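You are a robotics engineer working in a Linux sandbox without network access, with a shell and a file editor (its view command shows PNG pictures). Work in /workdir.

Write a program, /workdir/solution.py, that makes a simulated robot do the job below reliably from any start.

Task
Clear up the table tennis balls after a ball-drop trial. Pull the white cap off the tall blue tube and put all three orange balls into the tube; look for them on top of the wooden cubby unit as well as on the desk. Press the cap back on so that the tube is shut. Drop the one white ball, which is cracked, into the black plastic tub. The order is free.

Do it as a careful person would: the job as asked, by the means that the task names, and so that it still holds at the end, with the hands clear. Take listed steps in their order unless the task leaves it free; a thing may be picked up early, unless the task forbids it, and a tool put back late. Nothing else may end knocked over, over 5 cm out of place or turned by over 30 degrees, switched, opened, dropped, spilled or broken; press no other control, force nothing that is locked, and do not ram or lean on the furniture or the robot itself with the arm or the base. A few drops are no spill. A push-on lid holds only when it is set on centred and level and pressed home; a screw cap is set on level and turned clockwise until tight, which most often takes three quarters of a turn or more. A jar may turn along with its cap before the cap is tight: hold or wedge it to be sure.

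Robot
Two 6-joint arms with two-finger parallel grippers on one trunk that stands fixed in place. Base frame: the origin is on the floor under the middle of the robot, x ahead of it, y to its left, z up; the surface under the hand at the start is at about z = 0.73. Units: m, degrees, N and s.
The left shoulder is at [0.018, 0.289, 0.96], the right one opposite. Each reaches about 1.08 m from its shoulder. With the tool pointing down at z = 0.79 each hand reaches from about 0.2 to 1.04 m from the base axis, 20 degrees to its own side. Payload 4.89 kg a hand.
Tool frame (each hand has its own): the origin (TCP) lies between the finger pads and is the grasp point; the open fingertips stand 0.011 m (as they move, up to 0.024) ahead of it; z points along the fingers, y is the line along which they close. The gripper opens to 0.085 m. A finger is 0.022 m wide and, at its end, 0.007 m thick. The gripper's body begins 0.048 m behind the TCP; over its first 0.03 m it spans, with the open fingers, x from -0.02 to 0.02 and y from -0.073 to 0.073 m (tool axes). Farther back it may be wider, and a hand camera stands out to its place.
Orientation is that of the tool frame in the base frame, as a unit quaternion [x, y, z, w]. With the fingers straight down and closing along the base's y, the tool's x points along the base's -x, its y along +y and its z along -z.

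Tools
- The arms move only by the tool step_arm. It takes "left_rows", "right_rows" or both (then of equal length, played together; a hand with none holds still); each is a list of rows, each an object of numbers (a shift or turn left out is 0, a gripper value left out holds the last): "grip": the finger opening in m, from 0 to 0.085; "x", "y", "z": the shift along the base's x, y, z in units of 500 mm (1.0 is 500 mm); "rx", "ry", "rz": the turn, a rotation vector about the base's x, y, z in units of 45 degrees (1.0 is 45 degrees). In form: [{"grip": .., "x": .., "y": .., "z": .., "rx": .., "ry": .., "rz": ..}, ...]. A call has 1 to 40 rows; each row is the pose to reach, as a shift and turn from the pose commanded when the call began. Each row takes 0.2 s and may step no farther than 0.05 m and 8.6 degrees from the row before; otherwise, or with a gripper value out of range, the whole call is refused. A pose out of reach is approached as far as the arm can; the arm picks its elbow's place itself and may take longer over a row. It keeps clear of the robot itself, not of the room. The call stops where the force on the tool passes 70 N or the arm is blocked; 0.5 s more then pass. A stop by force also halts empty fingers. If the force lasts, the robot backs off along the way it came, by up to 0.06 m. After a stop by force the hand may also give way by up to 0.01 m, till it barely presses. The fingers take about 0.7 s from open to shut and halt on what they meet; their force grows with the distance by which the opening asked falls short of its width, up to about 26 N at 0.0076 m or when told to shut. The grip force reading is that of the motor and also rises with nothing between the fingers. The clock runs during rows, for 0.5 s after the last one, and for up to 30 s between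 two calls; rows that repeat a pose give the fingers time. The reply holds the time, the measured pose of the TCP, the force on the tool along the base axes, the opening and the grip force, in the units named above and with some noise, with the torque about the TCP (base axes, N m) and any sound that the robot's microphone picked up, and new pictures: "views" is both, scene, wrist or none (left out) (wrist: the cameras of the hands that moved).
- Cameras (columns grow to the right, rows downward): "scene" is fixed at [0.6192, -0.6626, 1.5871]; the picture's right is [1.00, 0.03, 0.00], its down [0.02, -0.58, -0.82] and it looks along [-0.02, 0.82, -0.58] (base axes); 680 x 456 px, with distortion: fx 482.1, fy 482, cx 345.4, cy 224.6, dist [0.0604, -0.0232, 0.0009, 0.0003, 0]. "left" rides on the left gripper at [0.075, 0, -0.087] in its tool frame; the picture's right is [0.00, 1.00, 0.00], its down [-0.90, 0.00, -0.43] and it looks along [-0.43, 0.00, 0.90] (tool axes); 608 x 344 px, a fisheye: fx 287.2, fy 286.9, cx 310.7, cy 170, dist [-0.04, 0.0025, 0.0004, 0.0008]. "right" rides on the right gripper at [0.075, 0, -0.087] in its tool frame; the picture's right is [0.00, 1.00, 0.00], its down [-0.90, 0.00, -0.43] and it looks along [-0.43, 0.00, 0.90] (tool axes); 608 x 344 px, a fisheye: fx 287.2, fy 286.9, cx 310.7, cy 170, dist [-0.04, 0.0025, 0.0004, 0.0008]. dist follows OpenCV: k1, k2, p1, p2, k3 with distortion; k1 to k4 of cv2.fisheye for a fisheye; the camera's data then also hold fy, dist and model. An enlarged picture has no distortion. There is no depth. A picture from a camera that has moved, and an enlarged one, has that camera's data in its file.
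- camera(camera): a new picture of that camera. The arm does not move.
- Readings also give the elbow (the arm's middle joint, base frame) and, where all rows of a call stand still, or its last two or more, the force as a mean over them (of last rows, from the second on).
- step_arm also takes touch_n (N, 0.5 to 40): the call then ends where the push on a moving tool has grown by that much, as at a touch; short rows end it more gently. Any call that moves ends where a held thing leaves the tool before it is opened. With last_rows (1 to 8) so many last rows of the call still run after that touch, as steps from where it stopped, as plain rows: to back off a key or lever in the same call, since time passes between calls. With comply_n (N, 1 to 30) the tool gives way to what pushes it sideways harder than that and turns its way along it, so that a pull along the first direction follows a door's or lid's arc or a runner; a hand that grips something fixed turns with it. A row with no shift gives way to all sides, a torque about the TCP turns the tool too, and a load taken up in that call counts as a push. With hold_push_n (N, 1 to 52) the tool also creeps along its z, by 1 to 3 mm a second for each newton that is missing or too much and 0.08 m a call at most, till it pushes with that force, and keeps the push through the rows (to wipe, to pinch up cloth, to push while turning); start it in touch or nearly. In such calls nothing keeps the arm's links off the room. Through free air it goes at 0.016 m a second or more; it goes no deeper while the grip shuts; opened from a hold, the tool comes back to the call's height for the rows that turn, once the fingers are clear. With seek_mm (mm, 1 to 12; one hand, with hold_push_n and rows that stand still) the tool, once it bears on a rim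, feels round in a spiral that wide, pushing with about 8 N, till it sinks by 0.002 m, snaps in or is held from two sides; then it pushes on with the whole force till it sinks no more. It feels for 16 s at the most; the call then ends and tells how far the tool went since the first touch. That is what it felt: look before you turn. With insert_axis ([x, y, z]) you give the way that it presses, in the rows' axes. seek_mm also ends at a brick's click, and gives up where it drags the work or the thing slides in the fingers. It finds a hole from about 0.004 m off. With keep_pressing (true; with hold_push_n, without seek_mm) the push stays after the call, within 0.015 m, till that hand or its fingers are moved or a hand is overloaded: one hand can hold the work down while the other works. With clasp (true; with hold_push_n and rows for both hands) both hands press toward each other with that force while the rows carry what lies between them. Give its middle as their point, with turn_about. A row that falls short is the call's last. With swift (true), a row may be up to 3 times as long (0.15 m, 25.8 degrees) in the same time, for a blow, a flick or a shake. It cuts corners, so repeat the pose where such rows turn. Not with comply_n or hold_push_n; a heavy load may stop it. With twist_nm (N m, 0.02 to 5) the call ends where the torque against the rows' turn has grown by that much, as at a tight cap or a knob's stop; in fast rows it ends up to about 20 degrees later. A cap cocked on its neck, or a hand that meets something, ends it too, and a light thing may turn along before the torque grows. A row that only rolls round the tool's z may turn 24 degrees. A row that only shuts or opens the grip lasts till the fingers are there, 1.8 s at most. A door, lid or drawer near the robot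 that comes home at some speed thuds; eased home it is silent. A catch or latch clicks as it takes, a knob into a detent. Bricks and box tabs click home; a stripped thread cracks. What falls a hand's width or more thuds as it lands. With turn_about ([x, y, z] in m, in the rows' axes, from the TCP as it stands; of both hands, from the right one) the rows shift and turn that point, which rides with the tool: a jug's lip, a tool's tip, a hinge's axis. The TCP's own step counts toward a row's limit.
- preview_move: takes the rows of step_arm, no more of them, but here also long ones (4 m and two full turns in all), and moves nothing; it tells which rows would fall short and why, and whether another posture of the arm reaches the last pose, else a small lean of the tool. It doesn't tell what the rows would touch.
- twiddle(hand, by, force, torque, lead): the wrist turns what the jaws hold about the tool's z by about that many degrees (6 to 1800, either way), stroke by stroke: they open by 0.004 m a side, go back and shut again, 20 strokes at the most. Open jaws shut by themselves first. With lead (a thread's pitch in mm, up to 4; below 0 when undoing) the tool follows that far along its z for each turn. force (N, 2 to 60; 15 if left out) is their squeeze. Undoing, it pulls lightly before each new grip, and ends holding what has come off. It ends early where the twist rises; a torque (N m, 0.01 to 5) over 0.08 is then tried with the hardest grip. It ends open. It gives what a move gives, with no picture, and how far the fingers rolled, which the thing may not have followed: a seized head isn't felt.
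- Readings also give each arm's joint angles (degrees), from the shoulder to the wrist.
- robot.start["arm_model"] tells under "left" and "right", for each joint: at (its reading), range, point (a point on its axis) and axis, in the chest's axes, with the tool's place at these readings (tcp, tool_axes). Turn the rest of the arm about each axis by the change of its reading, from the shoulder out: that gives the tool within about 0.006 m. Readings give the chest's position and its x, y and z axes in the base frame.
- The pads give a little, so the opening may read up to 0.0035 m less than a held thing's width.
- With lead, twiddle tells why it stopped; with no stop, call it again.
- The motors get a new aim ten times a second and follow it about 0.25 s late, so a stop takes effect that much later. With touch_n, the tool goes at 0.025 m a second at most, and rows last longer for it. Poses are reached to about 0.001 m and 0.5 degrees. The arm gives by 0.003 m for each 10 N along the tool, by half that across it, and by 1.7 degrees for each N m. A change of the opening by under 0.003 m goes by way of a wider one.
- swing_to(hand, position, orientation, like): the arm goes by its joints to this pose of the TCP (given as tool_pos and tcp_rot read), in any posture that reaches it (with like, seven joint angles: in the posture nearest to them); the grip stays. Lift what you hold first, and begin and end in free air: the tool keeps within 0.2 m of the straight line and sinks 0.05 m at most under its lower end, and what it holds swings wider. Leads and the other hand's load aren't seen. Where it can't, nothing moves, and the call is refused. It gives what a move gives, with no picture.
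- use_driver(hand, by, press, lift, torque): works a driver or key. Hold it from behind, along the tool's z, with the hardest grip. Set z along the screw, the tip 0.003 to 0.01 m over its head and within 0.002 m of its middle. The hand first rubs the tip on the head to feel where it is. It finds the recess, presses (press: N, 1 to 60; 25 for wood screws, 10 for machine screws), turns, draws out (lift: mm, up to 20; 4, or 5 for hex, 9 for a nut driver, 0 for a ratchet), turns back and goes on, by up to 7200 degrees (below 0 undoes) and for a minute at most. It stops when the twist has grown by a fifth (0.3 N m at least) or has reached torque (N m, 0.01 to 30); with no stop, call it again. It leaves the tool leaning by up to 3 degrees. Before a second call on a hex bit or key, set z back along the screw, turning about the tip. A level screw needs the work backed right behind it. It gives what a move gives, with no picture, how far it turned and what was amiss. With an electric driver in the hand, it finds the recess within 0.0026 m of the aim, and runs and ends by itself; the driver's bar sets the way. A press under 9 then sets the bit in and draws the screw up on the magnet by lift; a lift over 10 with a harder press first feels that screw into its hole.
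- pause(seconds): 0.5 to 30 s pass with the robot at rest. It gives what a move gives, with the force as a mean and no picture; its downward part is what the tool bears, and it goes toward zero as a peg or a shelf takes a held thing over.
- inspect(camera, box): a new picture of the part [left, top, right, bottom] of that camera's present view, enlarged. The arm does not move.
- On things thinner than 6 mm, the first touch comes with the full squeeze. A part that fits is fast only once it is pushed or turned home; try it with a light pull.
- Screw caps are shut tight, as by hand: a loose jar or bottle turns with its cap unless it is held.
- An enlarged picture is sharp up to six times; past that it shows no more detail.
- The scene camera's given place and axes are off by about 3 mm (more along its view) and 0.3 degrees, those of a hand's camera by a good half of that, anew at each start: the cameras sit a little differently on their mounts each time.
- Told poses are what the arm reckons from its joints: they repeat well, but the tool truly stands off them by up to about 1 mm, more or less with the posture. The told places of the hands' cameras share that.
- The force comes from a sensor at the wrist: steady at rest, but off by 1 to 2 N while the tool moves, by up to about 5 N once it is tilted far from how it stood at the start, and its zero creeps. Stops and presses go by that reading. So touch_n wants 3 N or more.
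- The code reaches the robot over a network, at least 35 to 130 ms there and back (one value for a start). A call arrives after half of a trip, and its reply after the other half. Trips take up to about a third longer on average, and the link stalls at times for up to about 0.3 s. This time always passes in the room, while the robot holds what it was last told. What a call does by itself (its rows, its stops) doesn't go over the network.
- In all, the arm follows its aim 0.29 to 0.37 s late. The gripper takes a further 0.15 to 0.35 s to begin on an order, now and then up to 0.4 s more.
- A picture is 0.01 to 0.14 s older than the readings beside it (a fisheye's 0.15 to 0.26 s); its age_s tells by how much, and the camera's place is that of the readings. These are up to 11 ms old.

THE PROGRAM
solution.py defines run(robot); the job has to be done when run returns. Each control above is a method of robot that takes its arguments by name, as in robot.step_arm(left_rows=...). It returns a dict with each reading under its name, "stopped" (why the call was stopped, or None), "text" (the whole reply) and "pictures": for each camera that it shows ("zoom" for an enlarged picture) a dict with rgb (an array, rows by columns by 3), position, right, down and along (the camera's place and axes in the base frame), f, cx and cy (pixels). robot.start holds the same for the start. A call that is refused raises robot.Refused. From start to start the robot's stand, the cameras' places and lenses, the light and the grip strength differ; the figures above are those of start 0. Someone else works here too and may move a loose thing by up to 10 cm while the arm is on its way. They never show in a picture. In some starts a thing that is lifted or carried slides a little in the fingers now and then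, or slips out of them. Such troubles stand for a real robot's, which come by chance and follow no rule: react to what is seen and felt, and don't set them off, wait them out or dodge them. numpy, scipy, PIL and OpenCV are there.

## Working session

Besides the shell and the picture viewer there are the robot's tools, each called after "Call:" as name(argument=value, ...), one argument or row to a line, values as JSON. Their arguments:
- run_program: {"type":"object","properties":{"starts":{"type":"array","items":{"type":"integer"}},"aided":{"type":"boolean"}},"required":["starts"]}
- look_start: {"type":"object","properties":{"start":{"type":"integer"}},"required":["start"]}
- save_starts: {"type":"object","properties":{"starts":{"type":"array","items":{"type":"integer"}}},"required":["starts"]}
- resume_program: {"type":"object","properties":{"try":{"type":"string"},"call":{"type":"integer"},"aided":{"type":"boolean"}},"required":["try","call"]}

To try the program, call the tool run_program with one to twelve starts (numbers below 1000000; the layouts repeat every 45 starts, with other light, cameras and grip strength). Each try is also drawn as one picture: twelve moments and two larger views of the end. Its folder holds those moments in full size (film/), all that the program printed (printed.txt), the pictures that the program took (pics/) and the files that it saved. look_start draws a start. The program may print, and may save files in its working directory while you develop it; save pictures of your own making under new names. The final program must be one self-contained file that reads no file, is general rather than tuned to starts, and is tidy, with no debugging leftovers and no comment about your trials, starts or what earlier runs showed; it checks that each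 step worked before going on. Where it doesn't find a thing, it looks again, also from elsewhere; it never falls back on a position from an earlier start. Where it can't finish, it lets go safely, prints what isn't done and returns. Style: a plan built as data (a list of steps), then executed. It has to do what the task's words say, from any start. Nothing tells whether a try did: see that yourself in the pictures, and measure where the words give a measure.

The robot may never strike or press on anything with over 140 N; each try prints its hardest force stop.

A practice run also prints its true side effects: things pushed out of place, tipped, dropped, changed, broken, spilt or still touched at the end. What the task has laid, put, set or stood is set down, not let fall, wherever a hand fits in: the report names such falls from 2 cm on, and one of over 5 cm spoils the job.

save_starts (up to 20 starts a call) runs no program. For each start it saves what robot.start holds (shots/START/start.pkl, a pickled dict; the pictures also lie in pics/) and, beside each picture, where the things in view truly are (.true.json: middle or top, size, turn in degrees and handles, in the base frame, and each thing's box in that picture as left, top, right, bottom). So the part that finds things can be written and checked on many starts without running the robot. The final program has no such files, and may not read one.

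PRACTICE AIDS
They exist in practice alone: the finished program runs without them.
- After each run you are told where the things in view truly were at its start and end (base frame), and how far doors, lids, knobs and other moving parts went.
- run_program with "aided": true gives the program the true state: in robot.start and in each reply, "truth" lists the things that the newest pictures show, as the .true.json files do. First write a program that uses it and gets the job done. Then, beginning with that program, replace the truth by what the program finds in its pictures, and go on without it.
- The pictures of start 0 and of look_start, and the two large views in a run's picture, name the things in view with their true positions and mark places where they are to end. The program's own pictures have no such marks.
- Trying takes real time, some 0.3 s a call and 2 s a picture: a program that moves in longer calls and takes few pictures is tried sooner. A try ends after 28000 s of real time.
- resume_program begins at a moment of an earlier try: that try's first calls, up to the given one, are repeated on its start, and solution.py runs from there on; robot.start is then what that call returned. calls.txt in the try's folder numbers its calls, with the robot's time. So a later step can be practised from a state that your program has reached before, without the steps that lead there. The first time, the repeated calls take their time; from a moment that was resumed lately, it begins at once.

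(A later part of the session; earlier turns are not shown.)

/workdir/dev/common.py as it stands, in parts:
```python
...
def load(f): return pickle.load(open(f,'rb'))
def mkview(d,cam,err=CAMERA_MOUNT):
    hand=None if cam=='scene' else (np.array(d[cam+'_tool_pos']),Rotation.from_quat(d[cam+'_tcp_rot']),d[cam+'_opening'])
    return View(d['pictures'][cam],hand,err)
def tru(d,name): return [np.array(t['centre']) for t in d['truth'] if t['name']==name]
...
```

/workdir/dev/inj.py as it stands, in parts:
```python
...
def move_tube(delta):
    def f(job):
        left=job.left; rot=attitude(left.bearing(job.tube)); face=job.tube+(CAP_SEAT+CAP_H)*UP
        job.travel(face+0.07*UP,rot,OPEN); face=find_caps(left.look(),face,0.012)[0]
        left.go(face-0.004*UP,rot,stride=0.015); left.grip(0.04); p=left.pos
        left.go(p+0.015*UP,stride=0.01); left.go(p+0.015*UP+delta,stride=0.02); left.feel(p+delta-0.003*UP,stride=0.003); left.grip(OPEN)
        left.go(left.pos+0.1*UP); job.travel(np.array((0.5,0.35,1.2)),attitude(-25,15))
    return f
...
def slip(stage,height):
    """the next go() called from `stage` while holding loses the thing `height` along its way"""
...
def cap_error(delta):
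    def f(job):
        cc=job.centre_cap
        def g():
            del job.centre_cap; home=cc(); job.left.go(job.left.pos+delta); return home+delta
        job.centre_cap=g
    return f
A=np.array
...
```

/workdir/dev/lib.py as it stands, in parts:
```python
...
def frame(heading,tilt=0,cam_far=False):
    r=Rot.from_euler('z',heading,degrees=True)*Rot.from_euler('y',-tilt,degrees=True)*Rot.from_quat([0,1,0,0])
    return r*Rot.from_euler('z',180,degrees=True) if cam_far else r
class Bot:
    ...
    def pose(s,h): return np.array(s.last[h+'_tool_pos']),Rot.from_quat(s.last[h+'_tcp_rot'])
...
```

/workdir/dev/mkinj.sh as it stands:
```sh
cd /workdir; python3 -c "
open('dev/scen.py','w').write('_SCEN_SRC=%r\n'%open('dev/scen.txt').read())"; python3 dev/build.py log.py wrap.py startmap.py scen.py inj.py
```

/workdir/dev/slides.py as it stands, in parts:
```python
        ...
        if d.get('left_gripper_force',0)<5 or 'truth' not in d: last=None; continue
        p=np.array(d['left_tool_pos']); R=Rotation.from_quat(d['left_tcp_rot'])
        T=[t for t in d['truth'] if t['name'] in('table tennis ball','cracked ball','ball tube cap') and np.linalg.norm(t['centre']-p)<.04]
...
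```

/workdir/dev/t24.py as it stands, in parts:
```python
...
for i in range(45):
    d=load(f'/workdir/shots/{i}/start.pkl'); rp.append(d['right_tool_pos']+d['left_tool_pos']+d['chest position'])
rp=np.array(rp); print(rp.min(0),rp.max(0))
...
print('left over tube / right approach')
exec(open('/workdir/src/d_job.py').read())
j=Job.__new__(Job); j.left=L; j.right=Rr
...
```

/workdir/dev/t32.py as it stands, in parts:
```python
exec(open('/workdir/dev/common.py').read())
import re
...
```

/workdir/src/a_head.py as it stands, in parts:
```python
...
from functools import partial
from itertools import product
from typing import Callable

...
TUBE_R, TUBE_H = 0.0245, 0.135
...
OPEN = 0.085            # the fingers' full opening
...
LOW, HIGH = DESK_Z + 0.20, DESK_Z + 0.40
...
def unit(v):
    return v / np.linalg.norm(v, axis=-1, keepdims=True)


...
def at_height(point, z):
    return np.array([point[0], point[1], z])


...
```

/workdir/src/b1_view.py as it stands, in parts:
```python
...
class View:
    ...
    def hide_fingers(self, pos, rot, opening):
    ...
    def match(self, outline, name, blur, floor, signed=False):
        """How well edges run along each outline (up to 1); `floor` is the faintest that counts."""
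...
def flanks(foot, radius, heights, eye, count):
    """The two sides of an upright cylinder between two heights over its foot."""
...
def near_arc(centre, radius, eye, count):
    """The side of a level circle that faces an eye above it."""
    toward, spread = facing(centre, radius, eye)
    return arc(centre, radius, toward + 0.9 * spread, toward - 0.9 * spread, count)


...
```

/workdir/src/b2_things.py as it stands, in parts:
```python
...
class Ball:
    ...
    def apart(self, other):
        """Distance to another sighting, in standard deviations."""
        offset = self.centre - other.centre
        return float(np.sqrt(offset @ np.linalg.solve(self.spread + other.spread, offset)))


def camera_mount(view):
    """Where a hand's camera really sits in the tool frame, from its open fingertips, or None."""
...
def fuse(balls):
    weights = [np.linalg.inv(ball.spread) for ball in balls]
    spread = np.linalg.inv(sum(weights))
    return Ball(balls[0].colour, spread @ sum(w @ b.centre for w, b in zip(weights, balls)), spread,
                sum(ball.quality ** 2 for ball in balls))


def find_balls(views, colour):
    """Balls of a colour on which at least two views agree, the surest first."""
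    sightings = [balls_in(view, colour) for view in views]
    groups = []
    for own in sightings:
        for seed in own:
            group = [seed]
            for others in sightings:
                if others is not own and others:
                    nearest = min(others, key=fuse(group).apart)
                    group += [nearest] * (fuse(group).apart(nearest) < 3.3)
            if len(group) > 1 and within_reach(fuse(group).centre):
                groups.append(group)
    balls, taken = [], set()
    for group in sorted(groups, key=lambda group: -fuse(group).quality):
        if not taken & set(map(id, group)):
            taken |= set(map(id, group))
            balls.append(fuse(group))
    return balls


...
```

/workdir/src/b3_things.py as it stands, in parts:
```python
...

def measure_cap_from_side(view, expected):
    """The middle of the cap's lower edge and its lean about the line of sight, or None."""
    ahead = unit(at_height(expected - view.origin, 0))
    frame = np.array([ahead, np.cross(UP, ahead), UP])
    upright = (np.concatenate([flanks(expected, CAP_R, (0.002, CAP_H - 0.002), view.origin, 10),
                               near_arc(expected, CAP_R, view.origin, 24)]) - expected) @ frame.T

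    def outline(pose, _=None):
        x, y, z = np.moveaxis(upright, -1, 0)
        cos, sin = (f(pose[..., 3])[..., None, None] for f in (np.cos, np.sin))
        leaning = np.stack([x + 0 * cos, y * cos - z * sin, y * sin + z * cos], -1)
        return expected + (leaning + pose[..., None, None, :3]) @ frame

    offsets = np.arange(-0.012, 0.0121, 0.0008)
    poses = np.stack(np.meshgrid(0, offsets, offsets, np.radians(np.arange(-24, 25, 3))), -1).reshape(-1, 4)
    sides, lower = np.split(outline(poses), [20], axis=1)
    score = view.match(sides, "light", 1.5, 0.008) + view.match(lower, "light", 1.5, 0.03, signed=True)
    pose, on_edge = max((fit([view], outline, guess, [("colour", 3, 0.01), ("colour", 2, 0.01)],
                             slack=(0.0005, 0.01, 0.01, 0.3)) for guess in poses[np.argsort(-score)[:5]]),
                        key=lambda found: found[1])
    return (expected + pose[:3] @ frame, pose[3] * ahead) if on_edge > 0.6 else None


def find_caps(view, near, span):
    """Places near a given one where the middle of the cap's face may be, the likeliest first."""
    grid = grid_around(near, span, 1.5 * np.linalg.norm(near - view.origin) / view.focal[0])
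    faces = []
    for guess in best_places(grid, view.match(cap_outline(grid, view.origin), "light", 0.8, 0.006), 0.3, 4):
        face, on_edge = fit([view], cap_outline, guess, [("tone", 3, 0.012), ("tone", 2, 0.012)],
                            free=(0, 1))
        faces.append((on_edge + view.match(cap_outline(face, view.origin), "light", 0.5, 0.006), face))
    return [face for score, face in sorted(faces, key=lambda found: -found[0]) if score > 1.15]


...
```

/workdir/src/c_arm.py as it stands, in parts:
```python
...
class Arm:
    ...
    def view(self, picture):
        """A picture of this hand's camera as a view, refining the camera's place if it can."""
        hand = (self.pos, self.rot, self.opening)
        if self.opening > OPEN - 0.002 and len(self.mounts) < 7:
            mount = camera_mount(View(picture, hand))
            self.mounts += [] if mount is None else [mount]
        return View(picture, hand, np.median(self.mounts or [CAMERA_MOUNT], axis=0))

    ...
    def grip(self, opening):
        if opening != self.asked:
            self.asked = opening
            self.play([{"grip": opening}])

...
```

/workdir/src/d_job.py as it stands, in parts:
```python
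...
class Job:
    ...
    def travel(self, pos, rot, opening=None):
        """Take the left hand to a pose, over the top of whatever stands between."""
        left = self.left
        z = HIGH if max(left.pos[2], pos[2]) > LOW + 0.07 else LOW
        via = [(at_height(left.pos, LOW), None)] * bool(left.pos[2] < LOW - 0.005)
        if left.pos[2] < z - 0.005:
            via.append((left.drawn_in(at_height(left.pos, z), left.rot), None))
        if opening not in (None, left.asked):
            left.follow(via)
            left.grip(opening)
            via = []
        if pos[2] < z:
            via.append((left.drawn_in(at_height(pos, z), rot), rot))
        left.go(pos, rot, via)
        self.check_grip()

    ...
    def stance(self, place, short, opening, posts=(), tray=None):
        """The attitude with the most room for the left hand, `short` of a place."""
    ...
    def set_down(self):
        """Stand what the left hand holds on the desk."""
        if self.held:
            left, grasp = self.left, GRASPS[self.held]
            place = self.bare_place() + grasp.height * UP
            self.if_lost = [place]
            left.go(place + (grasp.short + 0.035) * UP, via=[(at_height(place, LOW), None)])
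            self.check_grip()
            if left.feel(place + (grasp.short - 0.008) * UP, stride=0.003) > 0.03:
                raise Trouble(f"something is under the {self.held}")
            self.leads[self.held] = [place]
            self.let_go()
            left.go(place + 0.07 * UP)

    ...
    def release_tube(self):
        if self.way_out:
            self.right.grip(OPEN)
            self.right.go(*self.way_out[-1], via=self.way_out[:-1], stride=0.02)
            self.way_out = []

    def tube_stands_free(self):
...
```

Call:
resume_program(
  try="017_start16",
  call=58,
  aided=true,
)

```text
start 16: the program ran to its end; ended at 110 s after 9 calls; force stops 0; side effects: ball tube was pushed out of place; picture: runs/021_start16/film.png
truly, at the start (base frame, m): ball tube middle [0.5, -0.07, 0.797], turned 180.0 degrees; table tennis ball middle [0.942, 0.18, 1.046], turned 44.0 degrees; table tennis ball middle [0.57, 0.135, 0.754], turned -15.0 degrees; table tennis ball middle [0.585, 0.07, 0.754], turned 179.0 degrees; cracked ball middle [0.646, 0.053, 0.751], turned -83.0 degrees; plastic tub middle [0.817, 0.262, 0.956], turned 180.0 degrees
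truly, at the end (base frame, m): ball tube middle [0.551, -0.019, 0.797], turned 179.0 degrees; table tennis ball middle [0.942, 0.18, 1.046], turned 44.0 degrees; table tennis ball middle [0.57, 0.135, 0.754], turned -15.0 degrees; table tennis ball middle [0.585, 0.07, 0.754], turned 179.0 degrees; plastic tub middle [0.817, 0.262, 0.956], turned 180.0 degrees; ball tube cap middle [0.551, -0.019, 0.868], turned 179.0 degrees; usb stick middle [0.586, -0.075, 0.734], turned -110.0 degrees; ball tray middle [0.611, 0.119, 0.746], turned -180.0 degrees; gamepad plug middle [0.673, -0.311, 0.742], turned 13.0 degrees; wooden riser middle [0.817, 0.262, 0.809], turned 180.0 degrees; round laptop jack middle [0.792, -0.286, 0.742], turned 13.0 degrees
touched [('ball tube', [0.56, -0.011, 0.798], 0), ('ball tube cap', [0.561, -0.01, 0.868], 0)]
0.0612
eased [('ball tube', [0.555, -0.015, 0.799], 4), ('ball tube cap', [0.56, -0.012, 0.869], 4)]
0.0852
opened [('ball tube', [0.551, -0.019, 0.797], 0), ('ball tube cap', [0.551, -0.019, 0.868], 0)]
lifted [('ball tube', [0.551, -0.019, 0.797], 0), ('ball tube cap', [0.551, -0.019, 0.868], 0)]
later [('ball tube', [0.551, -0.019, 0.797], 0), ('ball tube cap', [0.551, -0.019, 0.868], 0)]
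```

```bash
cd /workdir && cat > solution.py <<'EOF'
def run(robot):
    def tr(tag):
        r=robot.camera(camera='scene')
        print(tag,[(t['name'],t['centre'],t['tilt']) for t in r['truth'] if 'tube' in t['name']])
    tr('touched')
    r=robot.step_arm(left_rows=[{'grip':g} for g in (0.044,0.048,0.052,0.056,0.060,0.064)]); print(r['left_opening'],r['clock']); tr('eased')
    r=robot.step_arm(left_rows=[{'grip':0.085}]); print(r['left_opening']); tr('opened')
    robot.step_arm(left_rows=[{'z':0.0667*i} for i in (1,2,3)]); tr('lifted')
EOF
```

```text
(no output)
```

Call:
resume_program(
  try="017_start16",
  call=58,
  aided=true,
)

```text
start 16: the program ran to its end; ended at 110 s after 7 calls; force stops 0; side effects: ball tube was pushed out of place; picture: runs/022_start16/film.png
truly, at the start (base frame, m): ball tube middle [0.5, -0.07, 0.797], turned 180.0 degrees; table tennis ball middle [0.942, 0.18, 1.046], turned 44.0 degrees; table tennis ball middle [0.57, 0.135, 0.754], turned -15.0 degrees; table tennis ball middle [0.585, 0.07, 0.754], turned 179.0 degrees; cracked ball middle [0.646, 0.053, 0.751], turned -83.0 degrees; plastic tub middle [0.817, 0.262, 0.956], turned 180.0 degrees
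truly, at the end (base frame, m): ball tube middle [0.548, -0.022, 0.797], turned 179.0 degrees; table tennis ball middle [0.942, 0.18, 1.046], turned 44.0 degrees; table tennis ball middle [0.57, 0.135, 0.754], turned -15.0 degrees; table tennis ball middle [0.585, 0.07, 0.754], turned 179.0 degrees; plastic tub middle [0.817, 0.262, 0.956], turned 180.0 degrees; ball tube cap middle [0.548, -0.022, 0.868], turned 179.0 degrees; usb stick middle [0.586, -0.075, 0.734], turned -110.0 degrees; ball tray middle [0.611, 0.119, 0.746], turned -180.0 degrees; gamepad plug middle [0.673, -0.311, 0.742], turned 13.0 degrees; wooden riser middle [0.817, 0.262, 0.809], turned 180.0 degrees; round laptop jack middle [0.792, -0.286, 0.742], turned 13.0 degrees
touched [('ball tube', [0.56, -0.011, 0.798], 0), ('ball tube cap', [0.561, -0.01, 0.868], 0)]
0.0641 106.8
eased [('ball tube', [0.553, -0.017, 0.8], 6), ('ball tube cap', [0.558, -0.012, 0.87], 6)]
0.0852
opened [('ball tube', [0.549, -0.021, 0.798], 1), ('ball tube cap', [0.55, -0.02, 0.868], 1)]
lifted [('ball tube', [0.548, -0.022, 0.797], 0), ('ball tube cap', [0.548, -0.022, 0.868], 0)]
```

```bash
cd /workdir && python3 - <<'EOF'
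p='src/d_job.py'; s=open(p).read()
s=s.replace('''        if self.way_out:
            self.right.grip(OPEN)
''','''        if self.way_out:
            if self.right.gripping:
                self.right.grip(2 * TUBE_R + 0.006)     # the light tube settles between the fingers
            self.right.grip(OPEN)
''')
s=s.replace('''        via = [(at_height(left.pos, LOW), None)] * bool(left.pos[2] < LOW - 0.005)
''','''        via = []
        if left.pos[2] < LOW - 0.005:
            via.append((at_height(left.pos, LOW), None))
''')
open(p,'w').write(s)
p='src/b2_things.py'; s=open(p).read()
s=s.replace('''                    group += [nearest] * (fuse(group).apart(nearest) < 3.3)
''','''                    if fuse(group).apart(nearest) < 3.3:
                        group.append(nearest)
''')
open(p,'w').write(s)
p='src/a_head.py'; s=open(p).read()
s=s.replace("from itertools import product\n","")
open(p,'w').write(s)
EOF
python3 dev/build.py; python3 - <<'EOF'
import ast,re,collections
src=open('/workdir/solution.py').read(); t=ast.parse(src)
names=collections.Counter(re.findall(r'[A-Za-z_]\w*',src))
defs=set()
for n in ast.walk(t):
    if isinstance(n,(ast.FunctionDef,ast.ClassDef)): defs.add(n.name)
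    if isinstance(n,ast.Name) and isinstance(n.ctx,ast.Store): defs.add(n.id)
    if isinstance(n,ast.Attribute) and isinstance(n.ctx,ast.Store): defs.add(n.attr)
    if isinstance(n,ast.alias): defs.add(n.asname or n.name)
print('once:',[d for d in defs if names[d]<2])
for f in ast.walk(t):
    if isinstance(f,ast.FunctionDef):
        st={n.id for n in ast.walk(f) if isinstance(n,ast.Name) and isinstance(n.ctx,ast.Store)}|{a.arg for a in f.args.args}
        ld={n.id for n in ast.walk(f) if isinstance(n,ast.Name) and isinstance(n.ctx,ast.Load)}
        if st-ld-{'_','self'}: print(f.name,st-ld)
for m in ('colour','tone','light','dark','dim','fine','orange','blue'): print(m,src.count('"%s"'%m),end='; ')
print(max(map(len,src.splitlines())))
EOF
cat > dev/scen.txt <<'EOF'
SCEN={
2:[('hold the tube',move_tube(A([-0.10,0,0])))],
14:[('hold the tube',move_tube(A([-0.07,-0.07,0])))],
5:[('hold the tube',move_tube(A([-0.03,-0.09,0])))],
4:[('hold the tube',move_tube(A([-0.10,0.0,0])))],
3:[('hold the tube',move_tube(A([-0.07,-0.07,0]))),('press',cap_error(A([0.003,-0.003,0])))],
8:[('hold the tube',move_tube(A([-0.04,0.0,0]))),('first',slip('pick',0.03))],
}
EOF
sed -i 's/left.go(face-0.004\*UP,rot,stride=0.015)/left.go(face+0.001*UP,rot,stride=0.015)/' dev/inj.py; sh dev/mkinj.sh
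```

```text
1398 lines
once: []
colour 5; tone 5; light 7; dark 11; dim 6; fine 2; orange 11; blue 5; 110
1558 lines
```

Call:
run_program(
  starts=[2,14,5,4,3,8],
  aided=true,
)

```text
start 2: the program ran to its end; ended at 265 s after 174 calls; force stops 0; side effects: ball tube was pushed out of place; picture: runs/023_start2/film.png
truly, at the start (base frame, m): ball tube middle [0.5, -0.12, 0.797], turned -180.0 degrees; table tennis ball middle [0.942, 0.13, 1.046], turned 44.0 degrees; table tennis ball middle [0.57, 0.085, 0.754], turned -15.0 degrees; table tennis ball middle [0.585, 0.02, 0.754], turned 179.0 degrees; cracked ball middle [0.646, 0.003, 0.751], turned -83.0 degrees; plastic tub middle [0.817, 0.212, 0.956], turned -180.0 degrees; ball tube cap middle [0.5, -0.12, 0.868], turned -180.0 degrees
truly, at the end (base frame, m): ball tube middle [0.4, -0.121, 0.797], turned -180.0 degrees; cracked ball middle [0.827, 0.215, 0.909], turned -24.0 degrees; plastic tub middle [0.817, 0.212, 0.956], turned -180.0 degrees; ball tube cap middle [0.4, -0.121, 0.868], turned -156.0 degrees; usb stick middle [0.586, -0.125, 0.734], turned -110.0 degrees; ball tray middle [0.61, 0.07, 0.746], turned -180.0 degrees; wooden riser middle [0.817, 0.212, 0.809], turned -180.0 degrees
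The job is done.

start 14: the program ran to its end; ended at 266 s after 171 calls; force stops 0; side effects: ball tube was pushed out of place; picture: runs/023_start14/film.png
truly, at the start (base frame, m): ball tube middle [0.5, -0.12, 0.797], turned -180.0 degrees; table tennis ball middle [0.942, 0.13, 1.046], turned 44.0 degrees; table tennis ball middle [0.57, 0.085, 0.754], turned -15.0 degrees; table tennis ball middle [0.585, 0.02, 0.754], turned 179.0 degrees; cracked ball middle [0.646, 0.003, 0.751], turned -83.0 degrees; plastic tub middle [0.817, 0.212, 0.956], turned -180.0 degrees; ball tube cap middle [0.5, -0.12, 0.868], turned -180.0 degrees
truly, at the end (base frame, m): ball tube middle [0.43, -0.189, 0.797], turned 180.0 degrees; plastic tub middle [0.817, 0.212, 0.956], turned -180.0 degrees; ball tube cap middle [0.43, -0.189, 0.868], turned -154.0 degrees; usb stick middle [0.586, -0.125, 0.734], turned -110.0 degrees; gamepad plug middle [0.673, -0.361, 0.742], turned 13.0 degrees; ball tray middle [0.61, 0.07, 0.746], turned -180.0 degrees; wooden riser middle [0.817, 0.212, 0.809], turned -180.0 degrees; round laptop jack middle [0.792, -0.336, 0.742], turned 13.0 degrees
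truly, parts that move: glue gun trigger slides from 0 (shut) to 7 (open) mm: -0 at the start, -0 to -0 on the way, -0 at the end; space bar slides from 0 (shut) to 1 (open) mm: -0 at the start, -0 to -0 on the way, -0 at the end
The job is done.

start 5: the program ran to its end; ended at 263 s after 171 calls; force stops 0; side effects: ball tube was pushed out of place; picture: runs/023_start5/film.png
truly, at the start (base frame, m): ball tube middle [0.5, -0.12, 0.797], turned 180.0 degrees; table tennis ball middle [0.942, 0.13, 1.046], turned 44.0 degrees; table tennis ball middle [0.57, 0.085, 0.754], turned -15.0 degrees; table tennis ball middle [0.585, 0.02, 0.754], turned 179.0 degrees; cracked ball middle [0.646, 0.003, 0.751], turned -83.0 degrees; plastic tub middle [0.817, 0.212, 0.956], turned 180.0 degrees; ball tube cap middle [0.5, -0.12, 0.868], turned 180.0 degrees
truly, at the end (base frame, m): ball tube middle [0.47, -0.211, 0.797], turned -180.0 degrees; cracked ball middle [0.825, 0.215, 0.908], turned -29.0 degrees; plastic tub middle [0.817, 0.212, 0.956], turned 180.0 degrees; ball tube cap middle [0.47, -0.211, 0.868], turned -154.0 degrees; gamepad plug middle [0.673, -0.361, 0.742], turned 13.0 degrees; usb stick middle [0.586, -0.125, 0.734], turned -110.0 degrees; ball tray middle [0.61, 0.07, 0.746], turned 180.0 degrees; wooden riser middle [0.817, 0.212, 0.809], turned 180.0 degrees; laptop middle [0.763, -0.529, 0.741], turned -77.0 degrees; gamepad cord middle [0.634, -0.64, 0.733]
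truly, parts that move: space bar slides from 0 (shut) to 1 (open) mm: -0 at the start, -0 to -0 on the way, -0 at the end
The job is done.

start 4: the program ran to its end; ended at 279 s after 174 calls; force stops 0; side effects: ball tube was pushed out of place; picture: runs/023_start4/film.png
truly, at the start (base frame, m): ball tube middle [0.5, -0.07, 0.797], turned 180.0 degrees; table tennis ball middle [0.942, 0.18, 1.046], turned 44.0 degrees; table tennis ball middle [0.57, 0.135, 0.754], turned -15.0 degrees; table tennis ball middle [0.585, 0.07, 0.754], turned 179.0 degrees; cracked ball middle [0.646, 0.053, 0.751], turned -83.0 degrees; plastic tub middle [0.817, 0.262, 0.956], turned 180.0 degrees; ball tube cap middle [0.5, -0.07, 0.868], turned 180.0 degrees
truly, at the end (base frame, m): ball tube middle [0.401, -0.071, 0.797], turned 180.0 degrees; plastic tub middle [0.817, 0.262, 0.956], turned 180.0 degrees; ball tube cap middle [0.401, -0.071, 0.868], turned -159.0 degrees; usb stick middle [0.586, -0.075, 0.734], turned -110.0 degrees; gamepad plug middle [0.673, -0.311, 0.742], turned 13.0 degrees; ball tray middle [0.61, 0.119, 0.746], turned 180.0 degrees; wooden riser middle [0.817, 0.262, 0.809], turned 180.0 degrees
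truly, parts that move: glue gun trigger slides from 0 (shut) to 7 (open) mm: -0 at the start, -0 to -0 on the way, -0 at the end; glue gun power button slides from 0 (shut) to 2 (open) mm: -0 at the start, -0 to -0 on the way, -0 at the end
The job is done.

start 3: the program ran to its end; ended at 278 s after 173 calls; force stops 0; side effects: ball tube was pushed out of place; picture: runs/023_start3/film.png
truly, at the start (base frame, m): ball tube middle [0.55, -0.12, 0.797], turned -180.0 degrees; table tennis ball middle [0.992, 0.13, 1.046], turned 44.0 degrees; table tennis ball middle [0.62, 0.085, 0.754], turned -15.0 degrees; table tennis ball middle [0.635, 0.02, 0.754], turned 179.0 degrees; cracked ball middle [0.696, 0.003, 0.751], turned -83.0 degrees; plastic tub middle [0.867, 0.212, 0.956], turned -180.0 degrees
truly, at the end (base frame, m): ball tube middle [0.48, -0.189, 0.797], turned 180.0 degrees; cracked ball middle [0.871, 0.217, 0.909], turned -31.0 degrees; plastic tub middle [0.867, 0.212, 0.956], turned -180.0 degrees; ball tube cap middle [0.48, -0.189, 0.868], turned -153.0 degrees; usb stick middle [0.636, -0.125, 0.734], turned -110.0 degrees; gamepad plug middle [0.723, -0.361, 0.742], turned 13.0 degrees; ball tray middle [0.66, 0.07, 0.746], turned 180.0 degrees; round laptop jack middle [0.842, -0.336, 0.742], turned 13.0 degrees
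truly, parts that move: space bar slides from 0 (shut) to 1 (open) mm: -0 at the start, -0 to -0 on the way, -0 at the end
The job is done.

start 8: the program ran to its end; ended at 326 s after 207 calls; force stops 0; side effects: none; picture: runs/023_start8/film.png
truly, at the start (base frame, m): ball tube middle [0.5, -0.12, 0.797], turned 180.0 degrees; table tennis ball middle [0.942, 0.13, 1.046], turned 44.0 degrees; table tennis ball middle [0.57, 0.085, 0.754], turned -15.0 degrees; table tennis ball middle [0.585, 0.02, 0.754], turned 179.0 degrees; cracked ball middle [0.646, 0.003, 0.751], turned -83.0 degrees; plastic tub middle [0.817, 0.212, 0.956], turned 180.0 degrees; ball tube cap middle [0.5, -0.12, 0.868], turned 180.0 degrees
truly, at the end (base frame, m): ball tube middle [0.459, -0.12, 0.797], turned -180.0 degrees; cracked ball middle [0.828, 0.214, 0.909], turned -32.0 degrees; plastic tub middle [0.817, 0.212, 0.956], turned 180.0 degrees; ball tube cap middle [0.459, -0.12, 0.868], turned -169.0 degrees; usb stick middle [0.586, -0.125, 0.734], turned -110.0 degrees; ball tray middle [0.61, 0.07, 0.746], turned -180.0 degrees; wooden riser middle [0.817, 0.212, 0.809], turned 180.0 degrees
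truly, parts that move: space bar slides from 0 (shut) to 1 (open) mm: -0 at the start, -0 to -0 on the way, -0 at the end
Trying to put the first orange ball into the tube: the orange ball slipped out of the fingers
Trying to press the cap back on: the left hand stopped in row 10 (left hand): the held thing left the tool; the commanded pose is now the measured one
The job is done.
```

```bash
cd /workdir && sed -n '/== press the cap/,$p' runs/023_start8/log.txt | cut -c1-260
```

```text
== press the cap back on
      blue_height -> 0.1365 (0.0s)
      stance -> att[-45.   0.   0.] (0.1s)
   #164 presscapon-tubeisopen step l t251 p[0.5341, -0.1077, 0.9295] F[-0.5, -0.1, -0.1] o0.0853 g0 q6 46  
   #165 presscapon-tubeisopen step l t254 p[0.4148, 0.0601, 0.9725] F[0.2, -0.1, -0.4] o0.0853 g0 q6 -15  
      find_caps -> [[0.4153 0.0606 0.752 ]] (0.9s)
      find_rim -> [[0.5413 0.0692 0.762  0.0342], 0.2896] (0.2s)
      stance -> att[-45.   0.   0.] (0.1s)
   #168 presscapon-pick step l t258 p[0.4147, 0.0609, 0.9314] F[0.1, 0.6, 0.0] o0.0853 g0 q6 -15  
   #169 presscapon-pick step l t263 p[0.4159, 0.0605, 0.8124] F[0.1, 0.2, -0.2] o0.0853 g0 q6 -16  
      find_caps -> [[0.4156 0.06   0.752 ]] (0.1s)
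   #172 presscapon-pick step l t265 p[0.416, 0.0603, 0.792] F[-0.1, 0.2, 0.3] o0.0853 g0 q6 -15  
   #173 presscapon-pick step l t268 p[0.4157, 0.06, 0.7526] F[-0.2, 0.3, 0.3] o0.0853 g0 q6 -15  
   #174 presscapon-pick step l t270 p[0.4151, 0.0597, 0.753] F[-0.3, 0.4, 0.3] o0.0564 g38 q6 -16  
   #175 presscapon-pick step l t271 p[0.4144, 0.0599, 0.8028] F[0.0, 0.5, -0.2] o0.0564 g39 q6 -16  
   #176 presscapon-pick step l t274 p[0.4336, -0.0133, 0.9299] F[0.1, -0.1, -0.1] o0.0403 g0 q6 12 STOP stopped in row 10 (left hand): the held thing left the tool; the commanded pose is now the measured one heard: thud
!! Trying to press the cap back on: the left hand stopped in row 10 (left hand): the held thing left the tool; the commanded pose is now the measured one
   #179 truth cap=[0.409, 0.062, 0.741]
      blue_height -> 0.1365 (0.0s)
      stance -> att[-45.   0.   0.] (0.0s)
   #180 presscapon-tubeisopen step l t279 p[0.4336, -0.0119, 0.9304] F[0.2, 0.7, 0.1] o0.0848 g0 q6 12  
   #181 presscapon-tubeisopen step l t280 p[0.4151, 0.0606, 0.972] F[-0.7, 0.1, -0.3] o0.0848 g0 q6 -16  
      find_caps -> [[0.4082 0.0633 0.752 ]] (0.8s)
      find_rim -> [[ 0.5342  0.0712  0.762  -0.0093], 0.2706] (0.2s)
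      stance -> att[-46.   0.   0.] (0.0s)
   #184 presscapon-pick step l t285 p[0.4089, 0.0633, 0.9325] F[-0.3, 0.1, 0.2] o0.0848 g0 q6 -15  
   #185 presscapon-pick step l t290 p[0.408, 0.063, 0.8118] F[-0.1, 0.3, 0.6] o0.0848 g0 q6 -16  
      find_caps -> [[0.4087 0.0627 0.752 ]] (0.0s)
   #188 presscapon-pick step l t292 p[0.408, 0.063, 0.7919] F[-0.2, 0.4, 0.5] o0.0848 g0 q6 -16  
   #189 presscapon-pick step l t295 p[0.4092, 0.0624, 0.7524] F[0.3, 0.0, 0.1] o0.0848 g0 q6 -16  
   #190 presscapon-pick step l t297 p[0.4092, 0.0624, 0.7525] F[0.3, 0.4, -0.1] o0.0551 g39 q6 -16  
   #191 presscapon-pick step l t298 p[0.4091, 0.0627, 0.8026] F[-0.5, 0.3, -0.5] o0.0551 g39 q6 -16  
   #192 presscapon-pick step l t301 p[0.4594, -0.1202, 0.9109] F[0.0, 0.2, 0.2] o0.0551 g39 q6 51  
   #194 truth cap=[0.459, -0.12, 0.899] tilt 1
      measure_cap_from_side -> None (0.3s)
   #195 presscapon-centrecap step l t307 p[0.4598, -0.1199, 0.8808] F[-0.2, 0.2, 1.2] o0.0551 g39 q6 51 STOP stopped in row 17 (left hand): the force on the tool changed by as much as was asked; the commanded pose now l 
   #196 presscapon-centrecap step l t309 p[0.46, -0.1204, 0.8794] F[-2.2, 2.8, 16.8] o0.0551 g39 q6 51  heard: snap
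   #197 presscapon-centrecap step l t311 p[0.46, -0.1206, 0.8795] F[-0.2, 0.6, -0.3] o0.0853 g0 q6 51  
   #198 presscapon-centrecap step l t312 p[0.4586, -0.1198, 0.9615] F[-0.2, 0.3, 0.0] o0.0853 g0 q6 51  
   #199 presscapon-centrecap step l t313 p[0.4599, -0.1202, 0.9701] F[0.1, 0.6, -0.5] o0.0853 g0 q6 51  
   #201 truth cap=[0.46, -0.12, 0.868]
      measure_cap_from_side -> [[ 0.4595 -0.1193  0.8574], [ 0.0008 -0.0047 -0.    ]] (0.4s)
== take the left hand away
   #202 attempt-tubeisshut step l t318 p[0.5497, 0.1008, 1.1507] F[-0.3, 0.0, -0.5] o0.0853 g0 q6 20  
== let go of the tube
   #203 attempt-tubeisshut step r t320 p[0.4595, -0.1195, 0.8155] F[4.7, -1.4, -4.9] o0.0549 g0 q6 -1  
   #204 attempt-tubeisshut step r t321 p[0.4595, -0.1195, 0.8155] F[5.2, -1.3, -4.5] o0.0853 g0 q6 -1  
   #205 attempt-tubeisshut step r t325 p[0.4739, -0.2179, 0.9847] F[3.0, -0.8, -3.3] o0.0853 g0 q6 39  
   #207 truth tube=[0.459, -0.12, 0.797] cap=[0.459, -0.12, 0.868]
      find_tube -> [ 0.4604 -0.1202  0.73  ] (0.0s)
!! The job is done.
```

```bash
cd /workdir && sed -n '/== pull the cap/,/== put the first/p' runs/023_start3/log.txt | cut -c1-200; sed -n '/== press the cap/,$p' runs/023_start3/log.txt | cut -c1-200
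```

```text
== pull the cap off
   #59 attempt-holdtube step l t98 p[0.48, -0.1896, 0.9486] F[0.1, 0.2, 0.7] o0.0853 g0 q6 46  
   #61 truth tube=[0.48, -0.189, 0.798] cap=[0.48, -0.189, 0.868]
      find_caps -> [[ 0.4802 -0.1899  0.879 ]] (0.0s)
      measure_cap_from_side -> [[ 0.4803 -0.189   0.8569], [-0.0001  0.0029  0.    ]] (0.3s)
   #64 attempt-pullcap step l t102 p[0.4811, -0.1901, 0.88] F[0.5, 0.0, 0.5] o0.0853 g0 q6 46  
   #65 attempt-pullcap step l t104 p[0.481, -0.1898, 0.8802] F[-1.0, 2.9, 4.2] o0.0551 g36 q6 46  
   #66 attempt-pullcap step l t107 p[0.4805, -0.1896, 0.9149] F[0.9, -1.0, 0.5] o0.0551 g37 q6 46  heard: pop
   #68 truth tube=[0.48, -0.19, 0.798] cap=[0.48, -0.19, 0.903] tilt 1
      blue_height -> 0.1460 (0.0s)
      blue_height -> 0.1460 (0.0s)
== stand the cap on the desk
   #71 attempt-tubeisopen step l t112 p[0.4303, -0.0102, 0.9703] F[1.0, -0.6, 0.5] o0.0551 g36 q6 11  
   #73 truth tube=[0.48, -0.189, 0.798] cap=[0.43, -0.01, 0.958]
      bare_place -> [ 0.415  -0.0098  0.73  ] (0.1s)
   #74 bareplace-viewfrom step l t115 p[0.4147, -0.0098, 0.7884] F[-0.4, 0.2, 0.9] o0.0551 g37 q6 12  
   #75 bareplace-viewfrom step l t118 p[0.4149, -0.0098, 0.7535] F[0.1, -0.4, 0.8] o0.0551 g37 q6 12 STOP stopped in row 14 (left hand): the force on the tool changed by as much as was asked; the comm
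   #76 bareplace-viewfrom step l t120 p[0.4149, -0.0097, 0.7535] F[0.3, 0.0, 0.2] o0.0853 g0 q6 12  
   #77 bareplace-viewfrom step l t121 p[0.4148, -0.0097, 0.8214] F[0.3, 0.2, -0.1] o0.0853 g0 q6 12  
== put the first orange ball into the tube
== press the cap back on
!! inject at press
!! injected
      blue_height -> 0.1370 (0.0s)
      stance -> att[-50.   0.   0.] (0.1s)
   #144 presscapon-tubeisopen step l t220 p[0.5553, -0.1886, 0.9299] F[0.4, -0.2, 0.0] o0.0853 g0 q6 42  
   #145 presscapon-tubeisopen step l t223 p[0.4145, -0.0104, 0.9719] F[0.2, -0.5, 0.1] o0.0853 g0 q6 -14  
      find_caps -> [[ 0.4137 -0.009   0.752 ]] (0.8s)
      find_rim -> [[ 0.4873  0.0552  0.762  -1.5695], 0.2917] (0.2s)
      stance -> att[-50.   0.   0.] (0.1s)
   #148 presscapon-pick step l t226 p[0.4147, -0.0087, 0.932] F[1.1, -0.8, 0.6] o0.0853 g0 q6 -14  
   #149 presscapon-pick step l t232 p[0.413, -0.009, 0.8124] F[-0.1, 0.0, 0.7] o0.0853 g0 q6 -14  
      find_caps -> [[ 0.4138 -0.0096  0.752 ]] (0.1s)
   #152 presscapon-pick step l t234 p[0.4143, -0.0093, 0.792] F[0.2, -0.6, 0.8] o0.0853 g0 q6 -14  
   #153 presscapon-pick step l t236 p[0.4136, -0.0099, 0.7526] F[0.0, -0.5, 0.8] o0.0853 g0 q6 -14  
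   #154 presscapon-pick step l t238 p[0.4136, -0.0099, 0.7527] F[0.5, -0.2, 1.0] o0.0558 g37 q6 -14  
   #155 presscapon-pick step l t239 p[0.4134, -0.0097, 0.8031] F[0.0, -1.1, 0.0] o0.0558 g37 q6 -14  
   #156 presscapon-pick step l t243 p[0.4806, -0.1897, 0.9098] F[0.7, -0.2, 1.0] o0.0558 g37 q6 46  
   #158 truth cap=[0.481, -0.19, 0.898]
      measure_cap_from_side -> None (0.3s)
   #159 g-centrecap step l t245 p[0.4839, -0.1927, 0.9098] F[-0.3, -0.8, 0.7] o0.0558 g37 q6 46  
   #160 g-centrecap step l t248 p[0.4839, -0.1927, 0.8878] F[0.4, -0.8, 1.9] o0.0558 g37 q6 46 STOP stopped in row 14 (left hand): the force on the tool changed by as much as was asked; the commanded 
   #161 g-centrecap step l t258 p[0.4806, -0.1888, 0.8797] F[0.0, -1.4, 1.7] o0.0558 g36 q6 46 STOP stopped in row 4 (left hand): it sank and bears again, or is held from two sides; the commanded pose
   #162 g-centrecap step l t261 p[0.4809, -0.1893, 0.8796] F[-1.5, 1.5, 17.2] o0.0558 g37 q6 46  
   #163 g-centrecap step l t263 p[0.4807, -0.1891, 0.8797] F[1.0, -0.8, 0.1] o0.0853 g0 q6 46  
   #164 g-centrecap step l t264 p[0.4835, -0.1926, 0.9612] F[0.2, -0.8, 0.1] o0.0853 g0 q6 46  
   #165 g-centrecap step l t265 p[0.4838, -0.1923, 0.9707] F[0.1, -0.6, 0.0] o0.0853 g0 q6 46  
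   #167 truth tube=[0.481, -0.189, 0.798] O3=[0.48, -0.188, 0.794] cap=[0.481, -0.189, 0.868]
      measure_cap_from_side -> [[ 0.4809 -0.1884  0.8567], [ 0.0001 -0.0027 -0.    ]] (0.3s)
== take the left hand away
   #168 attempt-tubeisshut step l t270 p[0.5499, 0.0998, 1.1505] F[1.1, -0.7, 0.7] o0.0853 g0 q6 20  
== let go of the tube
   #169 attempt-tubeisshut step r t272 p[0.4808, -0.1894, 0.815] F[-2.8, -0.9, -2.6] o0.0547 g0 q6 0  
   #170 attempt-tubeisshut step r t273 p[0.4808, -0.1894, 0.815] F[-3.0, -0.7, -2.6] o0.0847 g0 q6 0  
   #171 attempt-tubeisshut step r t276 p[0.4812, -0.2907, 0.9848] F[-1.9, -0.1, -2.0] o0.0847 g0 q6 36  
   #173 truth tube=[0.48, -0.189, 0.797] cap=[0.48, -0.189, 0.868]
      find_tube -> [ 0.481  -0.1886  0.73  ] (0.0s)
!! The job is done.
```

```bash
cd /workdir && grep -c "measure_cap_from_side -> None" runs/023_*/log.txt runs/01[2-7]*/log.txt | grep -v ":0"; ls runs/023_*/rep_*centrecap*; cat dev/common.py | head -40; python3 - <<'EOF'
import pickle,glob,numpy as np
from PIL import Image
fs=sorted(glob.glob('/workdir/runs/023_*/rep_*centrecap*'))
first={}
for f in fs: first.setdefault(f.split('/')[3],f)
ims=[Image.fromarray(pickle.load(open(f,'rb'))['pictures']['right']['rgb']) for f in first.values()]
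m=Image.new('RGB',(608*2,344*3))
for k,i in enumerate(ims[:6]): m.paste(i,((k%2)*608,(k//2)*344))
m.save('/workdir/dev/m1.png'); print(list(first))
EOF
```

```text
runs/023_start14/log.txt:1
runs/023_start3/log.txt:1
runs/023_start5/log.txt:1
runs/023_start8/log.txt:1
runs/023_start14/rep_158_presscapon-centrecap_right.pkl
runs/023_start2/rep_158_presscapon-centrecap_right.pkl
runs/023_start2/rep_161_presscapon-centrecap_right.pkl
runs/023_start3/rep_158_g-centrecap_right.pkl
runs/023_start4/rep_158_presscapon-centrecap_right.pkl
runs/023_start4/rep_161_presscapon-centrecap_right.pkl
runs/023_start5/rep_158_presscapon-centrecap_right.pkl
runs/023_start8/rep_194_presscapon-centrecap_right.pkl
import pickle,glob,sys,os,time
for _f in sorted(glob.glob('/workdir/src/[abc]*.py')): exec(compile(open(_f).read(),_f,'exec'))
np.set_printoptions(precision=2,suppress=True,linewidth=200)
def load(f): return pickle.load(open(f,'rb'))
def mkview(d,cam,err=CAMERA_MOUNT):
    hand=None if cam=='scene' else (np.array(d[cam+'_tool_pos']),Rotation.from_quat(d[cam+'_tcp_rot']),d[cam+'_opening'])
    return View(d['pictures'][cam],hand,err)
def tru(d,name): return [np.array(t['centre']) for t in d['truth'] if t['name']==name]
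def draw(v,outlines,mask=False,Z=1):
    im=v.rgb[:,:,::-1].astype(np.uint8).copy()
    if mask: im[v.clear==0]=im[v.clear==0]//2+np.array([0,60,0],np.uint8)
    im=cv2.resize(im,None,fx=Z,fy=Z,interpolation=cv2.INTER_CUBIC)
    for o in outlines:
        p,n=v.trace(o)
        for a,b in zip(p,n):
            a=(a+.5)*Z-.5
            if np.abs(a).max()<5000: cv2.line(im,tuple(a.round().astype(int)),tuple((a+3*b).round().astype(int)),(0,255,0),1); cv2.circle(im,tuple(a.round().astype(int)),1,(255,0,255),-1)
    return im
def mont(ims,f='/workdir/dev/m1.png',cols=3):
    h=max(i.shape[0] for i in ims); w=max(i.shape[1] for i in ims)
    ims=[np.pad(i,((0,h-i.shape[0]),(0,w-i.shape[1]),(0,0))) for i in ims]
    while len(ims)%cols: ims.append(ims[0]*0)
    cv2.imwrite(f,np.vstack([np.hstack(ims[i:i+cols]) for i in range(0,len(ims),cols)]))
RUNS=sorted(glob.glob('/workdir/runs/00[56]_start*'))
def start_of(run): return int(run.split('start')[-1])
RUNS9=sorted(glob.glob('/workdir/runs/009_start*'))
def rep(run,tag,i=0): return load(sorted(glob.glob(run+f'/rep_*_{tag}.pkl'))[i])
def vw(run,tag,i=0): return mkview(rep(run,tag,i),tag.split('_')[1])
MOUNT=pickle.load(open('/workdir/dev/mounts.pkl','rb'))
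def vw(run,tag,i=0): c=tag.split('_')[1]; return mkview(rep(run,tag,i),c,MOUNT[run][c])
['023_start14', '023_start2', '023_start3', '023_start4', '023_start5', '023_start8']
```

View /workdir/dev/m1.png

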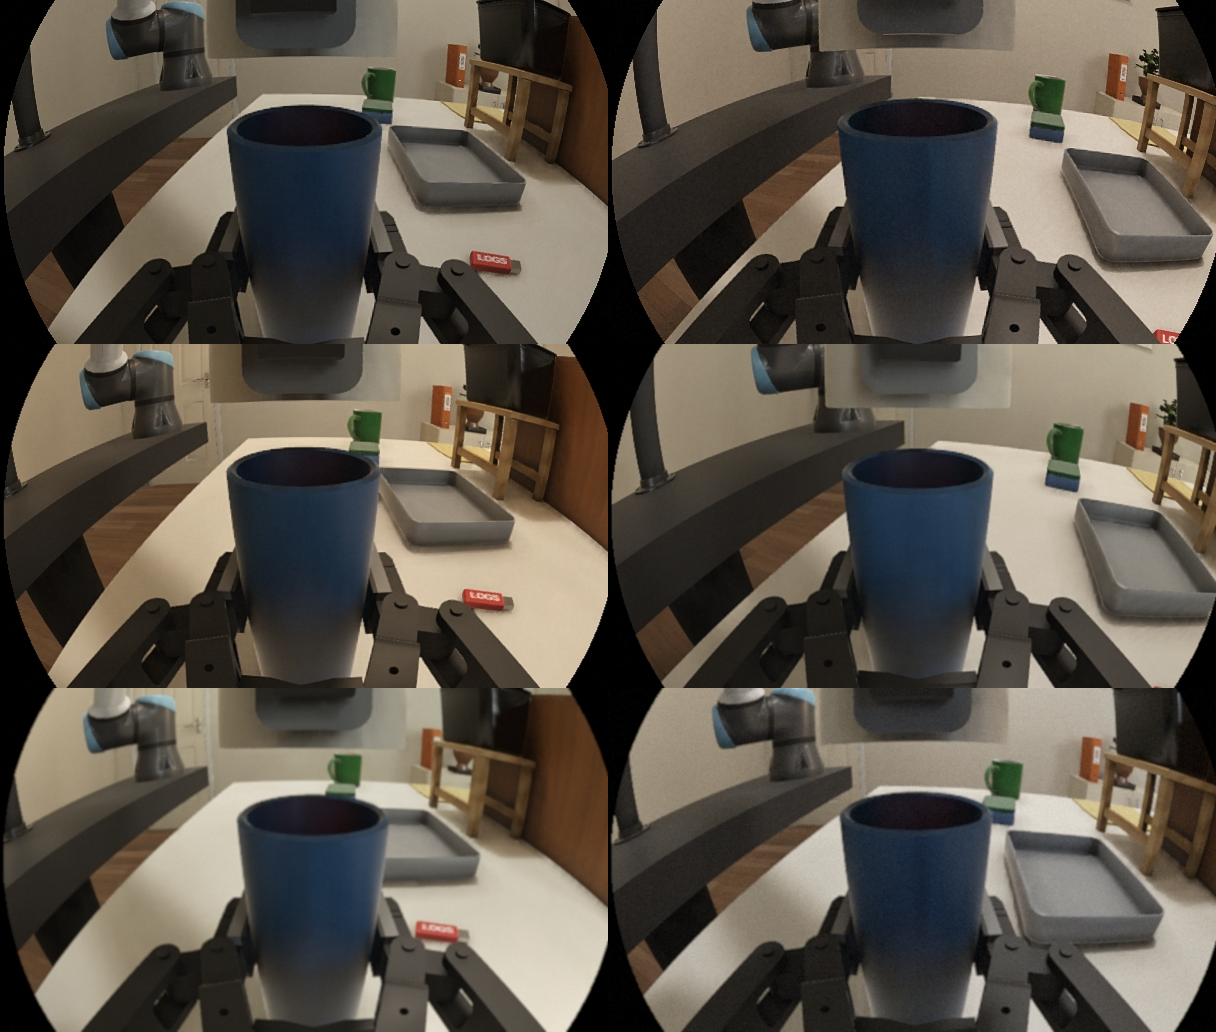

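```bash
cd /workdir && cat > dev/t36.py <<'EOF'
exec(open('/workdir/dev/common.py').read())
import inspect,re
src=open('/workdir/src/b3_things.py').read()
body=src[src.index('def measure_cap_from_side'):src.index('def find_caps')]
def variant(name,rep):
    b=body.replace('def measure_cap_from_side','def '+name)
    for a,c in rep: assert a in b; b=b.replace(a,c)
    b=b.replace('return (expected + pose[:3] @ frame, pose[3] * ahead) if on_edge > 0.6 else None','return expected + pose[:3] @ frame, pose[3], on_edge')
    exec(b,globals()); return globals()[name]
old=variant('old',[])
A='view.match(lower, "light", 1.5, 0.03, signed=True)'
new=variant('new',[(A,'np.abs('+A+')')])
new2=variant('new2',[(A,'view.match(lower, "light", 1.5, 0.008)')])
rows=[]
for run in sorted(glob.glob('/workdir/runs/0[12][0-9]_start*')):
    if not os.path.exists(run+'/log.txt'): continue
    fs=sorted(glob.glob(run+'/rep_*_right.pkl'))
    ms=[]
    for f in fs:
        d=load(f)
        if 'truth' not in d or d['truth'] is None: break
        if d['right_opening']>0.083 and len(ms)<3:
            m=camera_mount(mkview(d,'right')); ms+=[] if m is None else [m]
        if not any(k in f for k in('centrecap','attempt-pullcap','tubeisshut')): continue
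        cap=tru(d,'ball tube cap')
        if not cap or d['right_opening']>0.06: continue
        v=mkview(d,'right',np.median(ms or [CAMERA_MOUNT],axis=0))
        true=cap[0]-0.011*UP
        if 'centrecap' in f: v.hide_fingers(np.array(d['left_tool_pos']),Rotation.from_quat(d['left_tcp_rot']),d['left_opening'])
        exp=at_height(d['right_tool_pos'],min(true[2],0.882))
        out=[]
        ah=unit(at_height(exp-v.origin,0)); side=np.cross(UP,ah)
        for fn in (old,new,new2):
            p,l,q=fn(v,exp); out+=[1000*(p-true)@side,1000*(p-true)[2],np.degrees(l),q]
        rows.append((f,out))
pickle.dump(rows,open('/workdir/dev/t36.pkl','wb'))
a=np.array([r[1] for r in rows]); print(len(a))
for k,n in enumerate(('old','new','new2')):
    b=a[:,4*k:4*k+4]; ok=b[:,3]>0.6
    print(n,'none',(~ok).sum(),'bad',((np.abs(b[:,0])>2)|(np.abs(b[:,1])>2.5))[ok].sum(),'std',b[ok].std(0))
for f,o in rows:
    o=np.array(o)
    if min(o[3::4])<0.65 or np.abs(o[0::4]).max()>2 or np.abs(o[1::4]).max()>2.5: print(f[14:55],o)
EOF
python3 dev/t36.py
```

```text
184
old none 3 bad 2 std [0.57 0.54 0.71 0.1 ]
new none 0 bad 1 std [0.56 0.39 0.68 0.09]
new2 none 0 bad 1 std [0.54 0.39 0.5  0.06]
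015_start11/rep_434_presscapon-centrecap_ [-0.93 -0.23 -1.62  0.64 -0.93 -0.23 -1.62  0.64 -0.78  0.16  0.3   0.74]
017_start11/rep_228_presscapon-centrecap_ [-0.87 -0.2  -2.99  0.65 -0.87 -0.2  -2.99  0.65 -0.24  0.64  0.53  0.89]
017_start11/rep_240_presscapon-centrecap_ [-0.67 -0.67 -1.96  0.65 -0.67 -0.67 -1.96  0.65 -0.08  0.04  0.92  0.88]
017_start11/rep_252_presscapon-centrecap_ [-1.73 -0.01 -2.16  0.64 -0.86  0.53  0.47  0.86 -0.81  0.55  0.53  0.89]
017_start13/rep_207_attempt-tubeisshut_ri [-2.08 -0.08 -0.39  0.99 -2.08 -0.08 -0.39  0.99 -2.07 -0.06 -0.4   0.99]
023_start14/rep_158_presscapon-centrecap_ [ 0.08 -4.24 -2.15  0.54  0.54 -0.51 -0.23  0.93  0.56 -0.52 -0.19  0.93]
023_start3/rep_158_g-centrecap_right.pkl [  9.59  -0.29 -15.61   0.59   0.03  -0.    -0.11   0.99   0.03  -0.    -0.11   0.99]
023_start5/rep_158_presscapon-centrecap_r [13.75 -3.49 -1.36  0.51  0.6  -0.58  0.51  0.86  0.6  -0.58  0.51  0.86]
023_start8/rep_194_presscapon-centrecap_r [-0.32 -5.3  -1.26  0.62 -0.    0.17 -0.08  0.98 -0.03  0.17 -0.09  0.96]
```

```bash
cd /workdir && python3 - <<'EOF'
p='src/b3_things.py'; s=open(p).read()
old='''    sides, lower = np.split(outline(poses), [20], axis=1)
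    score = view.match(sides, "light", 1.5, 0.008) + view.match(lower, "light", 1.5, 0.03, signed=True)
'''
new='''    score = sum(view.match(part, "light", 1.5, 0.008) for part in np.split(outline(poses), [20], axis=1))
'''
assert old in s
s=s.replace(old,new)
s=s.replace('''    upright = (np.concatenate([flanks(expected, CAP_R, (0.002, CAP_H - 0.002), view.origin, 10),
                               near_arc(expected, CAP_R, view.origin, 24)]) - expected) @ frame.T
''','''    sides = flanks(expected, CAP_R, (0.002, CAP_H - 0.002), view.origin, 10)
    upright = (np.concatenate([sides, near_arc(expected, CAP_R, view.origin, 24)]) - expected) @ frame.T
''').replace("np.split(outline(poses), [20], axis=1))","np.split(outline(poses), [len(sides)], 1))")
open(p,'w').write(s)
p='src/d_job.py'; s=open(p).read()
old='''            left.go(place + (grasp.short + 0.035) * UP, via=[(at_height(place, LOW), None)])
'''
new='''            rot = self.stance(place, grasp.short, grasp.opening)
            left.go(place + (grasp.short + 0.035) * UP, rot, via=[(at_height(place, LOW), rot)])
'''
assert old in s
open(p,'w').write(s.replace(old,new))
EOF
cat > dev/scen.txt <<'EOF'
SCEN={
17:[('hold the tube',move_tube(A([-0.07,-0.07,0])))],
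20:[('hold the tube',move_tube(A([-0.04,-0.02,0])))],
21:[('stand the cap',slip('bare_place',0.01))],
22:[('stand the cap',slip('bare_place',0.04))],
23:[('stand the cap',slip('bare_place',0.08))],
24:[('third',slip('put_ball_in_tube',0.03))],
25:[('white',slip('look_into_tub',0.04))],
26:[('press',slip('centre_cap',0.03))],
}
EOF
sh dev/mkinj.sh
```

```text
1558 lines
```

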